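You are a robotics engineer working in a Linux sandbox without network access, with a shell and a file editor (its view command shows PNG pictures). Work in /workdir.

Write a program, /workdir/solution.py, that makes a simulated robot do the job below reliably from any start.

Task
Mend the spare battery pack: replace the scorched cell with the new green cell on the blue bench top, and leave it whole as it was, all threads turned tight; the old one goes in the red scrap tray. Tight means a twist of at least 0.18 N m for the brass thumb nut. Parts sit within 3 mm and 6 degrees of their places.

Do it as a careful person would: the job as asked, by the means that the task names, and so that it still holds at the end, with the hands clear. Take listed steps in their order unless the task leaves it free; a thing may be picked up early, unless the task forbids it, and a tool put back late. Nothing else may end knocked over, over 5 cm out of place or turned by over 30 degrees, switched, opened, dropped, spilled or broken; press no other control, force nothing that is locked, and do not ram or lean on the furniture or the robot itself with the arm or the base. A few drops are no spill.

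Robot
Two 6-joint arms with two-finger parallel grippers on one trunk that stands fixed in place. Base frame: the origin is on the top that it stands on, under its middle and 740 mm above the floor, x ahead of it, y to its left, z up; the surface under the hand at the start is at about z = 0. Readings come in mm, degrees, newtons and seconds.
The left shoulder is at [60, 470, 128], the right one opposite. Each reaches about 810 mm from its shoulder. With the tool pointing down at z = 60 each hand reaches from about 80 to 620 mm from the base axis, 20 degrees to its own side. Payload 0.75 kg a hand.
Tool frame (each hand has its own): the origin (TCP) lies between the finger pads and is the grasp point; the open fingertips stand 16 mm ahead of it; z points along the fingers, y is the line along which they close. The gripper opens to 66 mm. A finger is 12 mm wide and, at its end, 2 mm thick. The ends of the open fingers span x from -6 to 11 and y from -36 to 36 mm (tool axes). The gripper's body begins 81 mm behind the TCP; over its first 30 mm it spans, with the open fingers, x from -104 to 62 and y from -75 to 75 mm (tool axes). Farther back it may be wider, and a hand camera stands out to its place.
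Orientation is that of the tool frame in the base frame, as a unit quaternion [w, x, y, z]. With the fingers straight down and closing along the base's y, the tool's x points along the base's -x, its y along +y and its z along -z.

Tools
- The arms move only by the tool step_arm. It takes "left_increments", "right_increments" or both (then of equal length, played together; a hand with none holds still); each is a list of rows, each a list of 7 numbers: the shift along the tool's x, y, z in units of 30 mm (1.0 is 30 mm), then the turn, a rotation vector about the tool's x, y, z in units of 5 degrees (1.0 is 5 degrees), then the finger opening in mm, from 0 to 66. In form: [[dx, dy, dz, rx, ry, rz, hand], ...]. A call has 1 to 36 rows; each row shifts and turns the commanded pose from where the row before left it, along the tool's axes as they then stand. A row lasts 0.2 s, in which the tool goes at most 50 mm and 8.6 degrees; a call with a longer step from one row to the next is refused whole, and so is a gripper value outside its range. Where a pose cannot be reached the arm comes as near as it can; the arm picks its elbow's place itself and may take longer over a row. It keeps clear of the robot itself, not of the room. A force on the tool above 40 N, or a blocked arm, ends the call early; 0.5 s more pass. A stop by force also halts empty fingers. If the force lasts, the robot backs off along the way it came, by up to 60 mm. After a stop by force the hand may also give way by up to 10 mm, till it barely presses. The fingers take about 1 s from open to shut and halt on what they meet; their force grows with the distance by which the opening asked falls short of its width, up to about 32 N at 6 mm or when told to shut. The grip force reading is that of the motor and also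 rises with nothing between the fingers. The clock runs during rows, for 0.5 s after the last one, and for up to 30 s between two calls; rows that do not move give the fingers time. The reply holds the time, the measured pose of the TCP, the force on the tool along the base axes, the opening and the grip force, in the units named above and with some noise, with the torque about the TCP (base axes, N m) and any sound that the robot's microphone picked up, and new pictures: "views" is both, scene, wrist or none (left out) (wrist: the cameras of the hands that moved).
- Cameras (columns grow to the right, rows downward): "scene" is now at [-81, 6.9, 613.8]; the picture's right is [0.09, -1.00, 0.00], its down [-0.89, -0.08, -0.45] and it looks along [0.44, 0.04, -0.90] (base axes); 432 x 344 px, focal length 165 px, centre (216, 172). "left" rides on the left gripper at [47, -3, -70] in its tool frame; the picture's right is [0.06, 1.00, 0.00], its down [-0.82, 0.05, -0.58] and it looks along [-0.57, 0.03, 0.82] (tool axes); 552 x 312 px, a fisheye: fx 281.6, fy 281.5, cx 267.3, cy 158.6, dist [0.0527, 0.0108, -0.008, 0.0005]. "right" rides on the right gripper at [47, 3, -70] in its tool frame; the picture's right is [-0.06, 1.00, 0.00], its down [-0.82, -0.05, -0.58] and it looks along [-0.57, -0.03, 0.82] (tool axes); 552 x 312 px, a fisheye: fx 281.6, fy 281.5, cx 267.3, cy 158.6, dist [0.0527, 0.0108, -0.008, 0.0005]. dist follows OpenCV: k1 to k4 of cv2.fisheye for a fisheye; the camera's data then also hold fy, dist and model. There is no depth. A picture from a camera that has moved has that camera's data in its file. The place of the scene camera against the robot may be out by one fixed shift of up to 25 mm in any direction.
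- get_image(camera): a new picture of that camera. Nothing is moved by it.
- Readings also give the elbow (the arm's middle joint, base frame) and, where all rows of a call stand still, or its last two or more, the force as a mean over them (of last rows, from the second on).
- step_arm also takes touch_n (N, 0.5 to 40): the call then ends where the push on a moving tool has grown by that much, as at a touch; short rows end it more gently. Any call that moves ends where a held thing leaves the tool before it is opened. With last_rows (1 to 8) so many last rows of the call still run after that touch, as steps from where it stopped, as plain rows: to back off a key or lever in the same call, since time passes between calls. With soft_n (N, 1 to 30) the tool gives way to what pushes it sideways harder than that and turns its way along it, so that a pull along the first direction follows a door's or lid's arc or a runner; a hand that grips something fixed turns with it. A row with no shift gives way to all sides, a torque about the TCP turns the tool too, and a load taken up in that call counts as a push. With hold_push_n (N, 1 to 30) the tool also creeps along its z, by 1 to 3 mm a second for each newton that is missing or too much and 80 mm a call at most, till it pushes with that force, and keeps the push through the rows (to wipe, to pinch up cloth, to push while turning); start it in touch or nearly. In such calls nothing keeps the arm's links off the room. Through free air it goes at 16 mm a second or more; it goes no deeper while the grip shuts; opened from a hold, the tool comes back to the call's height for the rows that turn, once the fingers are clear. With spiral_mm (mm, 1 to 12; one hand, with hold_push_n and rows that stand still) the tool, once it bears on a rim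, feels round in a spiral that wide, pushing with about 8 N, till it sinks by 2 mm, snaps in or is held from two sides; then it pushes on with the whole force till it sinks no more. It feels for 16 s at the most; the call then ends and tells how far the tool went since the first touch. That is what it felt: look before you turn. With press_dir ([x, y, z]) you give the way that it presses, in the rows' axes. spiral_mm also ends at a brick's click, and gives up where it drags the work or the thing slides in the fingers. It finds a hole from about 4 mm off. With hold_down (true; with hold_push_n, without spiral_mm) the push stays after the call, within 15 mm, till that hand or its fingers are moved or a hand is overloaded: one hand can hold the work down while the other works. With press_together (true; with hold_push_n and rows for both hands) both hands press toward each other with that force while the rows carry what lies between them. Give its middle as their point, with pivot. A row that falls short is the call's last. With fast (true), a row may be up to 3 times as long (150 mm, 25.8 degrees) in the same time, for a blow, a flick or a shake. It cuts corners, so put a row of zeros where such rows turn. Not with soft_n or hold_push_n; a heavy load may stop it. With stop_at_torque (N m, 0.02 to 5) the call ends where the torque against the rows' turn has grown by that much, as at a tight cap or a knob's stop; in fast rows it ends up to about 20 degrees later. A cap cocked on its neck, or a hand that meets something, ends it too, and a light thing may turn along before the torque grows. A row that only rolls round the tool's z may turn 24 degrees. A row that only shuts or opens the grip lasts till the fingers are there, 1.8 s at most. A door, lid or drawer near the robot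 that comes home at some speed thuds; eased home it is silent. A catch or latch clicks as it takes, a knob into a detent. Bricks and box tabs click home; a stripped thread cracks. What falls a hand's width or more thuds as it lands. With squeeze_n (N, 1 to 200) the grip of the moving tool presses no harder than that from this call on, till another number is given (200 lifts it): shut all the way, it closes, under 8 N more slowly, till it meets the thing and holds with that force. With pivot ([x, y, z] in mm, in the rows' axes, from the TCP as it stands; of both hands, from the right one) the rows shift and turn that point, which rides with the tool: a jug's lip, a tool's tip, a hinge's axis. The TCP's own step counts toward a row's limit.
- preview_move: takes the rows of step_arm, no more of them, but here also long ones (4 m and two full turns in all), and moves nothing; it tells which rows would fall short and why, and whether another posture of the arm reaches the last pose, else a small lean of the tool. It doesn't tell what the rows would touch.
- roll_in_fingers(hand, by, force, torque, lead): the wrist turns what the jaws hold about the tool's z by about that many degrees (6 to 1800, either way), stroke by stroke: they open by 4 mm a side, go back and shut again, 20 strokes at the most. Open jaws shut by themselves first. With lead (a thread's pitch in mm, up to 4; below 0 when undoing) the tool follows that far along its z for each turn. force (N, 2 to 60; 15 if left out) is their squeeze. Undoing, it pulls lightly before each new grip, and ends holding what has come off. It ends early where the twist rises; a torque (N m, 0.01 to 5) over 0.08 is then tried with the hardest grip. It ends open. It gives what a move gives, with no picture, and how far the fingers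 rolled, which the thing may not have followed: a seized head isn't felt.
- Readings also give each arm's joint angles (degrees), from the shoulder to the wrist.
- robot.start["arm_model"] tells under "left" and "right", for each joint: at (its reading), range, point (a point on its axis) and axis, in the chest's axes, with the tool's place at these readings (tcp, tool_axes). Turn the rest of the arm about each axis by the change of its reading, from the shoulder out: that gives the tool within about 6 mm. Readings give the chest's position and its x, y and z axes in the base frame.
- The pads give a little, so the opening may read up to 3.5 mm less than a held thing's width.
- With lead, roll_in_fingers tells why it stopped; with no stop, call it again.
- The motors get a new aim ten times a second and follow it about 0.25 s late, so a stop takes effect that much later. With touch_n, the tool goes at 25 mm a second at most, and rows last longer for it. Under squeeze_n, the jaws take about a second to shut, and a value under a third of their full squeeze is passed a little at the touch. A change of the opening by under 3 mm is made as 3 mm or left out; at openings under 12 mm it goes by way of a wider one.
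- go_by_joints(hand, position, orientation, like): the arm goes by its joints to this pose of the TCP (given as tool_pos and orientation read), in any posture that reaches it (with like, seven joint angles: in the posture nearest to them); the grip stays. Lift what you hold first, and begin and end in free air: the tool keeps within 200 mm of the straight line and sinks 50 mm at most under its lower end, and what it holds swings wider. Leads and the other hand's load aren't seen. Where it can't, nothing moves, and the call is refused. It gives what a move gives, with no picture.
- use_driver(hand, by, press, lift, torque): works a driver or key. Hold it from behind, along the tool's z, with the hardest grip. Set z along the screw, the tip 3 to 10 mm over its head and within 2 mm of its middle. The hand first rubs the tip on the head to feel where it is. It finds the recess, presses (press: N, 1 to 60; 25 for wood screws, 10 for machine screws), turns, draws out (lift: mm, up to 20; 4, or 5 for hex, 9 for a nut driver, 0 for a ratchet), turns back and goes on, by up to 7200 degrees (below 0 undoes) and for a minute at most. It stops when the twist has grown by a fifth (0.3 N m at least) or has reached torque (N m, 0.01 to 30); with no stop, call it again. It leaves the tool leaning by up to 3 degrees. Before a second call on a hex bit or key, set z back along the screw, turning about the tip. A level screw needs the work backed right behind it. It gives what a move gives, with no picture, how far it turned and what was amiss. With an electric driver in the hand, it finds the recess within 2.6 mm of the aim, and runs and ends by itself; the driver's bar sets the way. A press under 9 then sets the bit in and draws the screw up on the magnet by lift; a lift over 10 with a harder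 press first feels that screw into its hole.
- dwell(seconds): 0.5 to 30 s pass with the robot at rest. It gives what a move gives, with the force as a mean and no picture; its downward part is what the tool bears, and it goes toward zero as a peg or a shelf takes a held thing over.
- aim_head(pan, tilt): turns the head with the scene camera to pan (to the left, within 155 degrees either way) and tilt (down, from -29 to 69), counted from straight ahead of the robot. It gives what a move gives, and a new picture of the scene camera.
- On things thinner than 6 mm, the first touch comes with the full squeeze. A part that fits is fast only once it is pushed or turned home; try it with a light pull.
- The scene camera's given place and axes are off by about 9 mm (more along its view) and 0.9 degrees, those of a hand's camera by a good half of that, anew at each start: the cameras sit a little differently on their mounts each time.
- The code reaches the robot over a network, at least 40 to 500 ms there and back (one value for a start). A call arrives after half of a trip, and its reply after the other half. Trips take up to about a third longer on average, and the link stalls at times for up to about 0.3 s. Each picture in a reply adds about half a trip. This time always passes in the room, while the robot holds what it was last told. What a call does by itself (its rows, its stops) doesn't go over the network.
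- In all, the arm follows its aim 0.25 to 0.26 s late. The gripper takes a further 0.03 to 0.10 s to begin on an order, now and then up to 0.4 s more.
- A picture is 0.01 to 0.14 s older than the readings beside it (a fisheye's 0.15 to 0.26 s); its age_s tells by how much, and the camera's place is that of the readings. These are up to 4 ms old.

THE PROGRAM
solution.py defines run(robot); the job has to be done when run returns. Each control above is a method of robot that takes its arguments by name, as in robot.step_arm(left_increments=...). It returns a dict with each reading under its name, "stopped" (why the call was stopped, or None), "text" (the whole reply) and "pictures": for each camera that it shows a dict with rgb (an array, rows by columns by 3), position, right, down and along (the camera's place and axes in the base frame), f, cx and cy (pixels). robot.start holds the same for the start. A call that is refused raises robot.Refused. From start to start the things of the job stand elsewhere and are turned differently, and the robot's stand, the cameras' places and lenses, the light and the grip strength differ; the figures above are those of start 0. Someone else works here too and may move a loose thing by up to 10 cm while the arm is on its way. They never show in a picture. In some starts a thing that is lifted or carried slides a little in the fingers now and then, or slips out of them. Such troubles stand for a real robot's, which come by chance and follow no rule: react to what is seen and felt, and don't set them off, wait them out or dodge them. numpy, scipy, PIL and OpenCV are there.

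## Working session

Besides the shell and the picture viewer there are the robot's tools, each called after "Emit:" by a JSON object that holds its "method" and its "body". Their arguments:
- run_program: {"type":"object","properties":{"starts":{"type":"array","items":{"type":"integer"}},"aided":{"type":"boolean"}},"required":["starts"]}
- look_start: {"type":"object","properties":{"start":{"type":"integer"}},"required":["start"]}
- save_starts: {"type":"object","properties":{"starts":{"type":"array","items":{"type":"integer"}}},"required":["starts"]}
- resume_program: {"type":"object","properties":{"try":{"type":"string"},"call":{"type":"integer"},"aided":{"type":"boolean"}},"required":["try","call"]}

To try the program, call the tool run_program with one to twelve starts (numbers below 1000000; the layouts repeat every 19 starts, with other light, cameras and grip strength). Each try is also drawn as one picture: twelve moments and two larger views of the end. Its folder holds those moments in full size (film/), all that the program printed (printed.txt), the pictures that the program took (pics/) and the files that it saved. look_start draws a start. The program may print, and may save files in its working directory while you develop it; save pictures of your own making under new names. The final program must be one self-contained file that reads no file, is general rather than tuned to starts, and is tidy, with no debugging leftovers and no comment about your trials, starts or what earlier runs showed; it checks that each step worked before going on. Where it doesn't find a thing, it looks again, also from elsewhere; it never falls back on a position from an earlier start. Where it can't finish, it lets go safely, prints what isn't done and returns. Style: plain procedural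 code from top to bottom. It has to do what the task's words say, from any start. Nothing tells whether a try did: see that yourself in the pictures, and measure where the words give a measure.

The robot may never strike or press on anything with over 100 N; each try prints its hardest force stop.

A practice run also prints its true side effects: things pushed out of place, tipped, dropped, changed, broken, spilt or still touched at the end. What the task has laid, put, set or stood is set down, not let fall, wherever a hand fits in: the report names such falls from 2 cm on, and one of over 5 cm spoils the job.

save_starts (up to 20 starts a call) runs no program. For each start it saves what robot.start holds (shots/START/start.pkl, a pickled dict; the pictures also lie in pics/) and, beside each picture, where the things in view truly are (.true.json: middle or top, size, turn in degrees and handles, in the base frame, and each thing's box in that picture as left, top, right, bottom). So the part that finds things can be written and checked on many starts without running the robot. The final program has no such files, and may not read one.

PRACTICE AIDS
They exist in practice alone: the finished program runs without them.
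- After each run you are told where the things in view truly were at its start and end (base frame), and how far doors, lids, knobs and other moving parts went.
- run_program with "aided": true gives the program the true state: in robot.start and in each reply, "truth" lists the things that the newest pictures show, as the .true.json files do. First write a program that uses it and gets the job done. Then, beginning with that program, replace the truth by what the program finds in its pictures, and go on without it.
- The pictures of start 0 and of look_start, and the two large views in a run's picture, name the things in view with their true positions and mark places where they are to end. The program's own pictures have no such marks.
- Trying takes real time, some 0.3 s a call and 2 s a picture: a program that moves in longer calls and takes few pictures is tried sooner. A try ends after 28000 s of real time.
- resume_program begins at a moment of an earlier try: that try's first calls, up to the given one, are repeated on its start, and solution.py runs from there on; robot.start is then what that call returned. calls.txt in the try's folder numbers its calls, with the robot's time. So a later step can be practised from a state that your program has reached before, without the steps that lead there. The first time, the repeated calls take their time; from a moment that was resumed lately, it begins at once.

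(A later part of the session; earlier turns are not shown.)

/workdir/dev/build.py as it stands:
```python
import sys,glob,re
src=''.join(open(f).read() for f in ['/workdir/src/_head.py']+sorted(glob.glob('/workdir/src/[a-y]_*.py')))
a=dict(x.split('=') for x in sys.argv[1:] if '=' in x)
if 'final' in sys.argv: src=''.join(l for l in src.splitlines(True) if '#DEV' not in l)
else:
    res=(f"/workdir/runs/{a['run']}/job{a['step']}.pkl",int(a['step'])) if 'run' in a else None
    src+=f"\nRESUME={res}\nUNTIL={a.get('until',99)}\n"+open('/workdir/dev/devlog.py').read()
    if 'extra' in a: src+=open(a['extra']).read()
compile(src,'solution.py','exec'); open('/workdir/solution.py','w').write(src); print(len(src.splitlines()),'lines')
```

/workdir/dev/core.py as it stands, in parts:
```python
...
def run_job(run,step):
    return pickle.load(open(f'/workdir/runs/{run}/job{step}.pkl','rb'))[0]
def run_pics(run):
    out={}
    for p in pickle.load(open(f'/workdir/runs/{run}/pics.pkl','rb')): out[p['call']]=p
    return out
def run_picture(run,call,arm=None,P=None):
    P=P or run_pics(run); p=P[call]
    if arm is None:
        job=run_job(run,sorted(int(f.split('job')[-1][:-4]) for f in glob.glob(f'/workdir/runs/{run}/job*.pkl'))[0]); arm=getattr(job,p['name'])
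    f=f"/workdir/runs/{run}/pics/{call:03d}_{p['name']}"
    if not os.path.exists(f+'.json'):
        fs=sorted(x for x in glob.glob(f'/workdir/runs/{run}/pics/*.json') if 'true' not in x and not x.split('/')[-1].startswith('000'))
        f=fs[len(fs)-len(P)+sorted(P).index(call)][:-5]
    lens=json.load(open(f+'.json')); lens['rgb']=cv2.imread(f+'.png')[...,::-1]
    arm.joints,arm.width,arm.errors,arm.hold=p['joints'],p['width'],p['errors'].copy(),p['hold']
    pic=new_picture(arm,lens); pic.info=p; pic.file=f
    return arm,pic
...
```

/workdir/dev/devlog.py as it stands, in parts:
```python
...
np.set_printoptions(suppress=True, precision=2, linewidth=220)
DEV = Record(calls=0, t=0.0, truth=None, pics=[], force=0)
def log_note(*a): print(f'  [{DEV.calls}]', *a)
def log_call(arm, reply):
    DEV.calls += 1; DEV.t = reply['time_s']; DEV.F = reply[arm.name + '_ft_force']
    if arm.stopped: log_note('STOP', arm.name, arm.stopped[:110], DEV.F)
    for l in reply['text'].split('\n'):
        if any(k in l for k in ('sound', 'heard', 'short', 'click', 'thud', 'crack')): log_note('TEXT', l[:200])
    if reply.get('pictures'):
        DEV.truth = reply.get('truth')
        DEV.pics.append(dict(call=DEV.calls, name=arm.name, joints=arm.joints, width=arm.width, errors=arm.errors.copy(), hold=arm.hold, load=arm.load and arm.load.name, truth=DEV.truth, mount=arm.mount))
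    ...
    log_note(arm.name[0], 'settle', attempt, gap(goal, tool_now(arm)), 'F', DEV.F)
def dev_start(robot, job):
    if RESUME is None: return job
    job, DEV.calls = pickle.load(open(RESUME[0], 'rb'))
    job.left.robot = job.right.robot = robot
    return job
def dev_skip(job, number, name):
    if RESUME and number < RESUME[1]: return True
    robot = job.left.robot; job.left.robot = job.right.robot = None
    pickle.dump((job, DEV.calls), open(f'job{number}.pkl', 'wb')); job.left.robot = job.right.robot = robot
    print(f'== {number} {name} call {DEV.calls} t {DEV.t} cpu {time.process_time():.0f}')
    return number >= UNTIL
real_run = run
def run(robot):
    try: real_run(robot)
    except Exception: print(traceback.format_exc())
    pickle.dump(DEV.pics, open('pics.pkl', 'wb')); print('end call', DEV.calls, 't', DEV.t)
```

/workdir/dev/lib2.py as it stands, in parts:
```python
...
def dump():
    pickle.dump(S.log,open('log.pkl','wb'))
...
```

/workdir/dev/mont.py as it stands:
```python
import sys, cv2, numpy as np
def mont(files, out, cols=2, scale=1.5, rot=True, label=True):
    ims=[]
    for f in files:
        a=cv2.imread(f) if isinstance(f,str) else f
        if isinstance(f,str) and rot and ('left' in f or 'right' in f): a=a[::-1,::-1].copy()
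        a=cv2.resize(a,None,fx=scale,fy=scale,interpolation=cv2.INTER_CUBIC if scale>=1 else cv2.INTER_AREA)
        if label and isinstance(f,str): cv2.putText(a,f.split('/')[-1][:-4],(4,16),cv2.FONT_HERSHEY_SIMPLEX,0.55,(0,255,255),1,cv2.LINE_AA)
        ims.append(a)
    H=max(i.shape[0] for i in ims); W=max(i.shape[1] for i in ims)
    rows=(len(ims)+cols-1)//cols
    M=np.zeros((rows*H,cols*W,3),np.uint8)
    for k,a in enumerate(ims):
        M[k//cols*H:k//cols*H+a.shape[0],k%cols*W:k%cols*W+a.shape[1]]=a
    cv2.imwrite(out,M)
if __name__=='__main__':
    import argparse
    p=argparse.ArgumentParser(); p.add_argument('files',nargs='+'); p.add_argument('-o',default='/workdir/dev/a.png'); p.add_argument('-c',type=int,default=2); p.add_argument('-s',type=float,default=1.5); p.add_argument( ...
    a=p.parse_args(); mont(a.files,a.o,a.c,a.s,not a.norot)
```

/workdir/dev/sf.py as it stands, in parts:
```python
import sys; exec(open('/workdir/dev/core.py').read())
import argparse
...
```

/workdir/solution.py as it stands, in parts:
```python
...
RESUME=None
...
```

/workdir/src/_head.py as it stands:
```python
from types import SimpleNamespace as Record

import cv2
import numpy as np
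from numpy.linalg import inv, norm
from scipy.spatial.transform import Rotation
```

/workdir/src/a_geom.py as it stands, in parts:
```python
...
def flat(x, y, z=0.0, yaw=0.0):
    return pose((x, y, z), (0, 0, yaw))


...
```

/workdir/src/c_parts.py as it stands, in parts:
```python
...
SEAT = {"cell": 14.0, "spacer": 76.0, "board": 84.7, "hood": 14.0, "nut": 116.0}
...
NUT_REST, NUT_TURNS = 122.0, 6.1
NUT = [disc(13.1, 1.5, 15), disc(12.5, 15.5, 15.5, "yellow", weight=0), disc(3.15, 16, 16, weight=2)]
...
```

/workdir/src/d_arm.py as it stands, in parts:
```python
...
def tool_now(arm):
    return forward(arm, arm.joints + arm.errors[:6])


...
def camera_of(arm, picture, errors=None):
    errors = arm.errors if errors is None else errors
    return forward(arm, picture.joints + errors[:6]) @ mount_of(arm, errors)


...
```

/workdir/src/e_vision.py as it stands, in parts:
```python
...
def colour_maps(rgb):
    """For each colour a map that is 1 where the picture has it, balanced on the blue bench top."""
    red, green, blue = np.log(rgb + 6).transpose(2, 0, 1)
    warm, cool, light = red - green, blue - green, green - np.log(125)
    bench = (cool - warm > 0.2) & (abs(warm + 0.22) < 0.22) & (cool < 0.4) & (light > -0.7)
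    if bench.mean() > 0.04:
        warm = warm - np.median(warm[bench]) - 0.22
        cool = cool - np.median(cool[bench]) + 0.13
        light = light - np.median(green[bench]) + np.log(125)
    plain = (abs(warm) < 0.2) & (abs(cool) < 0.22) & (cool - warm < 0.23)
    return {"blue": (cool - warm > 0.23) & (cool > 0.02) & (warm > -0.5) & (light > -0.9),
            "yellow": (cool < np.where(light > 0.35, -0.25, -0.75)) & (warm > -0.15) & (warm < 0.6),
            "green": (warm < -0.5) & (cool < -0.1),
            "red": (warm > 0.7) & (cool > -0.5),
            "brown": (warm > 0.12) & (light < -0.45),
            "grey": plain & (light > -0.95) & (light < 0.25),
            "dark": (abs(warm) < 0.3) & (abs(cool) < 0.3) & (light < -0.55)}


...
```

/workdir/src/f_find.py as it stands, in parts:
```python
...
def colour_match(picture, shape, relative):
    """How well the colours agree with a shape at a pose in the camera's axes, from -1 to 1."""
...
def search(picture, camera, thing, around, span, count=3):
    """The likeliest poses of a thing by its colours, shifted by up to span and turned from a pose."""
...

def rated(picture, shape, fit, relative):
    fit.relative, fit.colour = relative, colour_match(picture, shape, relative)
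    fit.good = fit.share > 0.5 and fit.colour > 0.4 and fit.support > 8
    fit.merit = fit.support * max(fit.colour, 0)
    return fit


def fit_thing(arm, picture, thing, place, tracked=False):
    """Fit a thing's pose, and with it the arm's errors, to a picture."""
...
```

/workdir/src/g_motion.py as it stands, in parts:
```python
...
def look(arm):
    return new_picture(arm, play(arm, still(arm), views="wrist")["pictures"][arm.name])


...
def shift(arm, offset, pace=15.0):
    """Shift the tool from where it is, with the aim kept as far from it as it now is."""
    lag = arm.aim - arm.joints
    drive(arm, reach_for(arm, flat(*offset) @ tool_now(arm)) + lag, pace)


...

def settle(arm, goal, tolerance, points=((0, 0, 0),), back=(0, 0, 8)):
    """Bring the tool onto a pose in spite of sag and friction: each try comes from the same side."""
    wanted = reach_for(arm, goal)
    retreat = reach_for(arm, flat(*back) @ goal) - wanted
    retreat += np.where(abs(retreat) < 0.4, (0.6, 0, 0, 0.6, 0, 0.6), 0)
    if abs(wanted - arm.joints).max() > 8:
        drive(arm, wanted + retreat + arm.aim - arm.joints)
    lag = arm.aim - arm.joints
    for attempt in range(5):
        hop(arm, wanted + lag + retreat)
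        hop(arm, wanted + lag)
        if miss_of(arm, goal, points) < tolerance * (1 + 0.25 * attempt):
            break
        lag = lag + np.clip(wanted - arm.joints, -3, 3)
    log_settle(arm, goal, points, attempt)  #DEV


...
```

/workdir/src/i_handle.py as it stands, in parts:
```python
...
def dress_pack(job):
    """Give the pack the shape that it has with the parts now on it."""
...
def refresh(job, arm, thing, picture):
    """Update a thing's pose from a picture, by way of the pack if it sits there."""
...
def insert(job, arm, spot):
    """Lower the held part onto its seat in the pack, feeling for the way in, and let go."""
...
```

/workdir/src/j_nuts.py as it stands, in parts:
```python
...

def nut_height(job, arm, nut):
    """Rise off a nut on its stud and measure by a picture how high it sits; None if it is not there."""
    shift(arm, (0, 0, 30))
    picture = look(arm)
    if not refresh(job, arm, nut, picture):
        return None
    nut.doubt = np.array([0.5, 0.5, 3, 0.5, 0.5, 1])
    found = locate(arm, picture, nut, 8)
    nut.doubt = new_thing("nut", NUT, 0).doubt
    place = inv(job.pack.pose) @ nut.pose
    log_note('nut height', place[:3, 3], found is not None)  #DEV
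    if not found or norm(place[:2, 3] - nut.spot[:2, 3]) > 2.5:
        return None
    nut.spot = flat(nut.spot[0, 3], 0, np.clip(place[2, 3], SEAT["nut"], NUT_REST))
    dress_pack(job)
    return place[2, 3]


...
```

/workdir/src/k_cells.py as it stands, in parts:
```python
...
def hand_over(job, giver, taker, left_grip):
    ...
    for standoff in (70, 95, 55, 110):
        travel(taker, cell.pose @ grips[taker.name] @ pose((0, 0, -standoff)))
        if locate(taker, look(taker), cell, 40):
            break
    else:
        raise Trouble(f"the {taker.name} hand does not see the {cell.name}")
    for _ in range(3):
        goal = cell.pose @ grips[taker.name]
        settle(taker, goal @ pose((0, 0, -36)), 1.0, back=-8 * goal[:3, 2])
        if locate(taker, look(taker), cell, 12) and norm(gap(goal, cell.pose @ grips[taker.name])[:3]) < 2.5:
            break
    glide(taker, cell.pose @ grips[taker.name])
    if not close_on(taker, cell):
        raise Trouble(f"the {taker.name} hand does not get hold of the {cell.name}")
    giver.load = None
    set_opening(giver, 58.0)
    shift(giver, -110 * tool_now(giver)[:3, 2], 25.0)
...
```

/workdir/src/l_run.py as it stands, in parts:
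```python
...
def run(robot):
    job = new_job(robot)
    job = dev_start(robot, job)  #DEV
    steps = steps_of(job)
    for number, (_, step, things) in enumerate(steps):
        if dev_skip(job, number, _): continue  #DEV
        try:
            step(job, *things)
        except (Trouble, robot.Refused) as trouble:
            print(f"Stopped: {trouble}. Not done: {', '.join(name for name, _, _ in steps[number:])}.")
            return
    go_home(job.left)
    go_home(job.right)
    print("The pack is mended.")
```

View /workdir/dev/a.png

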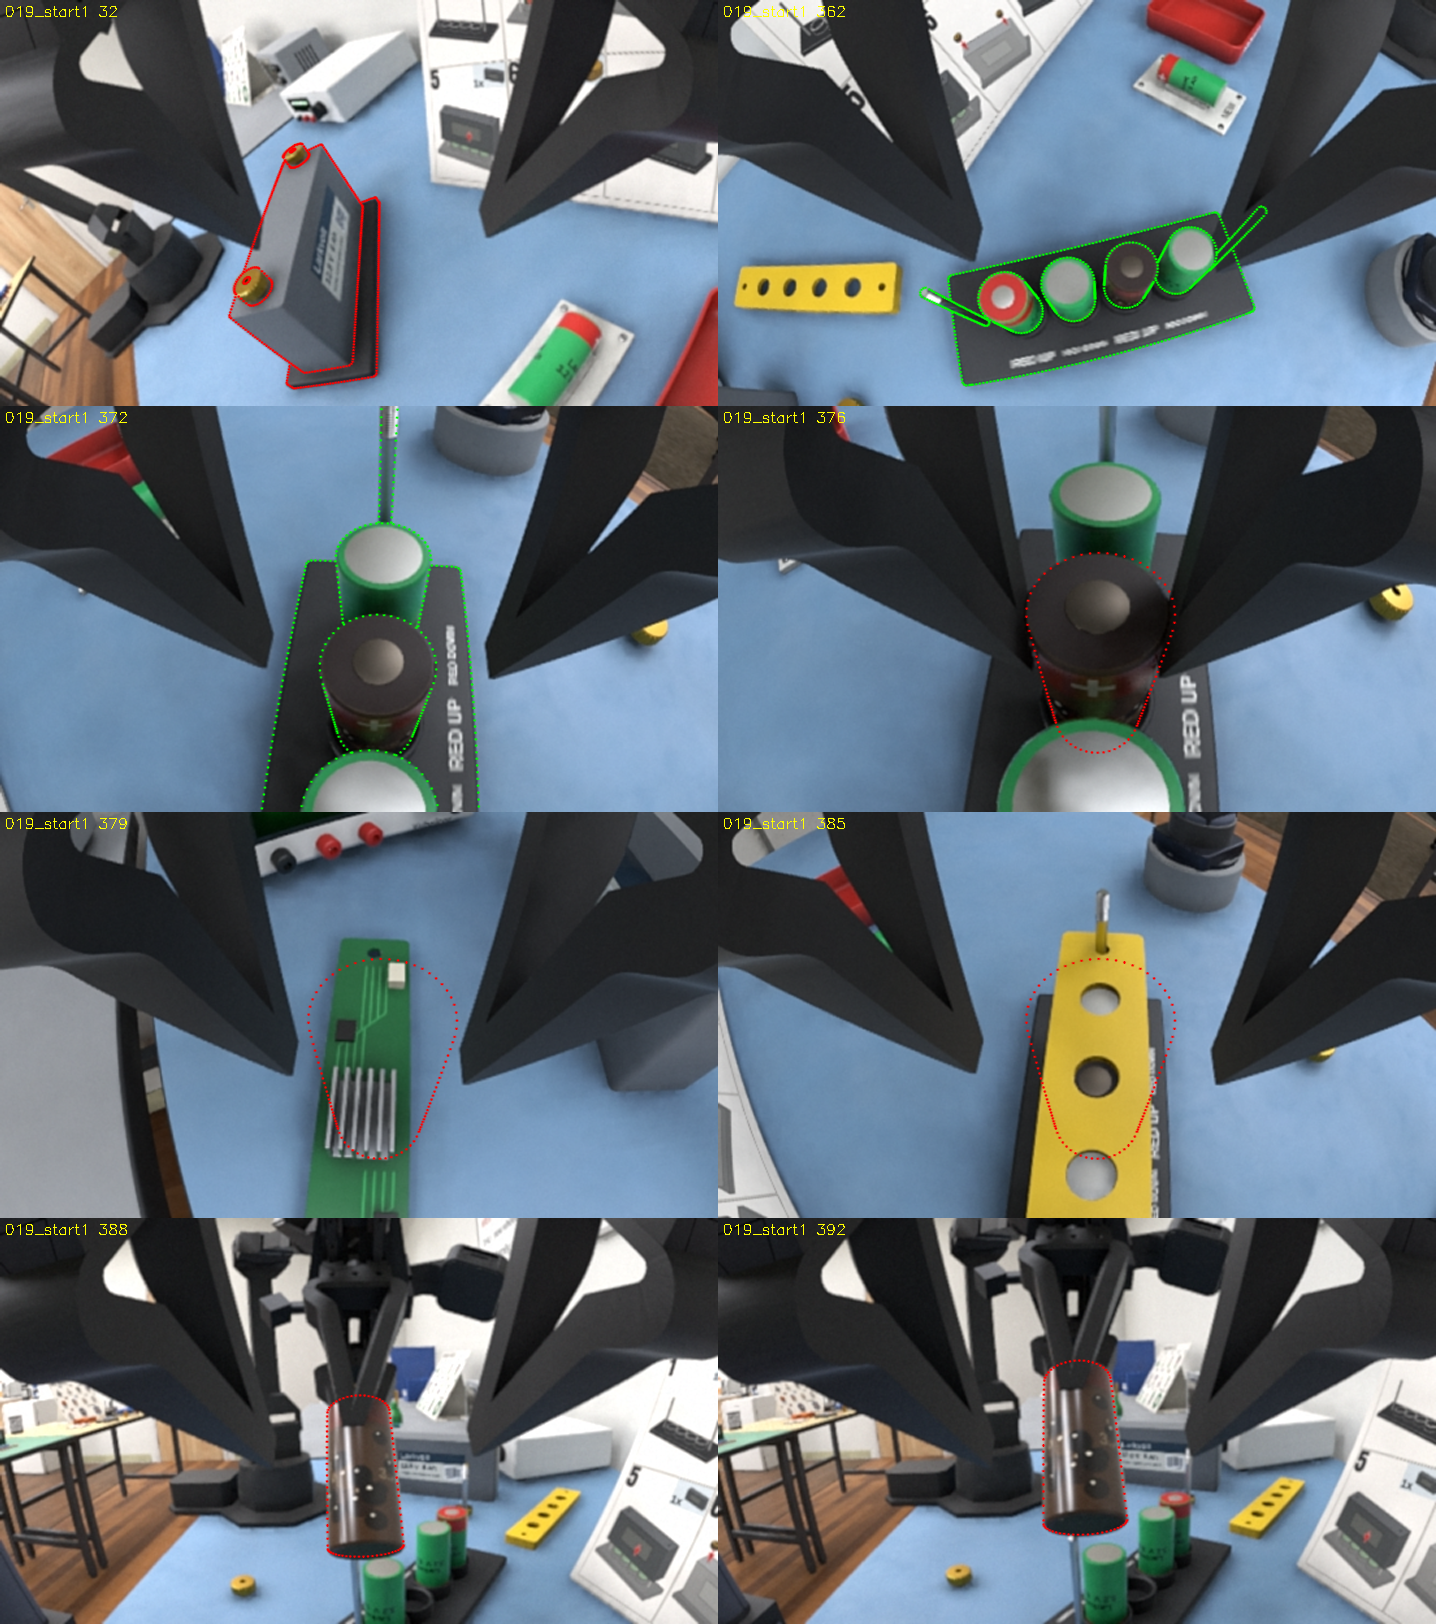

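```bash
cd /workdir; python3 - <<'E'
import re
def sub(f,a,b,n=1):
    s=open(f).read(); assert s.count(a)>=1,(f,a); open(f,'w').write(s.replace(a,b) if n==0 else s.replace(a,b,n))
open('dev/ed.py','w').write('''def sub(f,a,b):
    f=f if '/' in f else '/workdir/src/'+f+'.py'
    s=open(f).read(); assert s.count(a)==1,(f,a,s.count(a)); open(f,'w').write(s.replace(a,b))
def func(f,name,new):
    import re
    f=f if '/' in f else '/workdir/src/'+f+'.py'
    s=open(f).read(); m=re.search(r'^def '+name+r'\\(.*?(?=^\\S|\\Z)',s.replace('\\ndef '+name+'(','\\ndef '+name+'('),re.S|re.M)
    i=m.start(); j=re.compile(r'^\\S',re.M).search(s,s.index('\\n',i)+1); j=j.start() if j else len(s)
    new=new.strip('\\n'); open(f,'w').write((s[:i]+(new+'\\n\\n\\n' if new else '')+s[j:]).rstrip('\\n')+'\\n')
''')
E
python3 - <<'E'
import sys; sys.path.insert(0,'/workdir/dev')
from ed import *
sub('/workdir/dev/core.py',"""    f=f"/workdir/runs/{run}/pics/{call:03d}_{p['name']}"
    if not os.path.exists(f+'.json'):
        fs=sorted(x for x in glob.glob(f'/workdir/runs/{run}/pics/*.json') if 'true' not in x and not x.split('/')[-1].startswith('000'))
        f=fs[len(fs)-len(P)+sorted(P).index(call)][:-5]""","""    fs=sorted((x for x in glob.glob(f'/workdir/runs/{run}/pics/*.json') if 'true' not in x and not x.split('/')[-1].startswith('000')),key=lambda x:int(x.split('/')[-1].split('_')[0]))
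    f=fs[len(fs)-len(P)+sorted(P).index(call)][:-5]""")
func('f_find','rated','''
def rated(picture, shape, fit, relative):
    fit.relative, fit.colour = relative, colour_match(picture, shape, relative)
    fit.good = fit.share > 0.5 and fit.colour > 0.4 and fit.support > 8 or fit.share > 0.66 and fit.support > 40
    fit.merit = fit.support * (0.3 + max(fit.colour, 0))
    return fit
''')
sub('e_vision','"brown": (warm > 0.12) & (light < -0.45)','"brown": (warm > -0.03) & (warm < 0.8) & (light < -0.4)')
sub('g_motion','back=(0, 0, 8)','back=(0, 0, 16)')
sub('k_cells','back=-8 * goal','back=-16 * goal')
func('j_nuts','nut_height','''
def nut_height(job, arm, nut):
    """Rise off a nut on its stud and measure by a picture how high it sits; None if it is not there."""
    def support(height):
        nut.spot = flat(nut.stud_x, 0, height)
        dress_pack(job)
        return fit_thing(arm, picture, job.pack, job.pack.pose).support

    shift(arm, (0, 0, 30))
    picture = look(arm)
    height = max(np.arange(SEAT["nut"], NUT_REST + 0.1), key=support)
    support(height)
    log_note('nut height', height)  #DEV
    if refresh(job, arm, nut, picture) and colour_match(picture, NUT, inv(camera_of(arm, picture)) @ nut.pose) > 0.6:
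        return height
    return None
''')
E
cat > dev/t20.py <<'E'
exec(open('/workdir/dev/core.py').read())
for run,step,calls in (('019_start4',1,(48,76,93)),('019_start0',1,(60,88,97)),('019_start1',1,(48,76,105,150)),('019_start1',2,(226,254))):
    job=run_job(run,step); P=run_pics(run)
    for c in calls:
        arm,pic=run_picture(run,c,getattr(job,P[c]['name']),P); nut=job.nuts[step-1]; out=[]
        t=time.time()
        for h in np.arange(114,124.1):
            nut.spot=flat(nut.stud_x,0,h); dress_pack(job); f=fit_thing(arm,pic,job.pack,job.pack.pose); out.append(f.support)
        print(run,c,np.round(out).astype(int),114+np.argmax(out),round(time.time()-t,1))
job=run_job('019_start1',6); P=run_pics('019_start1')
for c in (376,377,379,385,388,390,392,394):
    arm,pic=run_picture('019_start1',c,getattr(job,P[c]['name']),P); n,shape,rel,prior=P[c]['fits'][0]
    print(c,colour_match(pic,shape,prior))
E
python3 dev/t20.py
```

```text
019_start4 48 [34 52 74 73 54 45 44 30 42 32 18] 116 3.6
019_start4 76 [14 21 23 26 32 40 42 46 58 61 49] 123 2.6
019_start4 93 [16 26 30 33 39 43 47 56 73 73 56] 123 3.2
019_start0 60 [38 48 66 61 39 33 46 19 19 20 21] 116 2.8
019_start0 88 [12 22 30 43 49 54 51 43 54 61 48] 123 2.8
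019_start0 97 [18 31 39 46 57 61 60 57 58 71 60] 123 3.1
019_start1 48 [229 238 251 247 226 204 188 217 215 205 194] 116 3.3
019_start1 76 [189 186 187 192 193 112 139 204 238 233 221] 122 3.2
019_start1 105 [220 215 213 215 167 192 216 241 253 245 219] 122 3.0
019_start1 150 [215 211 207 213 163 185 215 244 251 240 215] 122 4.2
019_start1 226 [289 319 338 323 295 303 299 298 289 293 290] 116 2.4
019_start1 254 [260 258 259 262 261 250 262 274 289 295 282] 123 2.8
376 0.51955914
377 0.507631
379 0.45873883
385 0.5474791
388 0.40785366
390 0.503914
392 0.3125515
394 0.5667078
```

```bash
cd /workdir; python3 - <<'E'
import sys; sys.path.insert(0,'/workdir/dev')
from ed import *
f='/workdir/dev/devlog.py'
sub(f,"pics=[], force=0)","pics=[], force=0, trace=[], resume=None)")
sub(f,"    if arm.stopped: log_note('STOP'","""    DEV.trace.append(dict(call=DEV.calls, t=DEV.t, name=arm.name, aim=arm.aim.copy(), joints=arm.joints.copy(), tool=tool_now(arm), F=DEV.F, T=reply[arm.name + '_torque'], width=arm.width, grip=reply[arm.name + '_grasp_force'], stopped=arm.stopped, by=[f.name for f in traceback.extract_stack()][-7:-2]))
    if arm.stopped: log_note('STOP'""")
func(f,'dev_start','''
def dev_start(robot, job):
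    now = robot.start['time_s']
    if now < 1: return job
    import glob
    best = None
    for f in sorted(glob.glob('/workdir/runs/*/job*.pkl')):
        got = pickle.load(open(f, 'rb'))
        if len(got) < 3: continue
        miss = norm(got[0].left.joints - job.left.joints) + norm(got[0].right.joints - job.right.joints) + abs(got[2] - now) + 10 * norm(got[0].left.mount[:3, 3] - job.left.mount[:3, 3]) * 0
        if best is None or miss < best[0]: best = miss, f, got
    print('resuming', best[:2])
    job, DEV.calls, DEV.t = best[2]; DEV.resume = int(best[1].split('job')[-1][:-4])
    job.left.robot = job.right.robot = robot
    return job
''')
sub(f,"if RESUME and number < RESUME[1]: return True","if DEV.resume and number < DEV.resume: return True")
sub(f,"pickle.dump((job, DEV.calls), open","pickle.dump((job, DEV.calls, DEV.t), open")
sub(f,"print('end call'","pickle.dump(DEV.trace, open('trace.pkl', 'wb')); print('end call'")
sub(f,"def log_note(*a): print(f'  [{DEV.calls}]', *a)","""OUT = open('log.txt', 'w', buffering=1)
def log_note(*a): print(f'  [{DEV.calls}]', *a, file=OUT)""")
sub(f,"    print(f'== {number} {name} call {DEV.calls} t {DEV.t} cpu {time.process_time():.0f}')","    print(f'== {number} {name} call {DEV.calls} t {DEV.t} cpu {time.process_time():.0f}', file=OUT); print(f'{number}:{DEV.calls}', end=' ')")
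sub(f,"    except Exception: print(traceback.format_exc())","    except Exception: print(traceback.format_exc()[-700:]); log_note(traceback.format_exc())")
sub('l_run','''            print(f"Stopped: {trouble}. Not done: {', '.join(name for name, _, _ in steps[number:])}.")''','''            print(f"Stopped: {trouble}. Not done: {', '.join(name for name, _, _ in steps[number:])}.")
            log_note('STOPPED', trouble); look(job.left); look(job.right)  #DEV''')
E
python3 dev/build.py
```

```text
1514 lines
```

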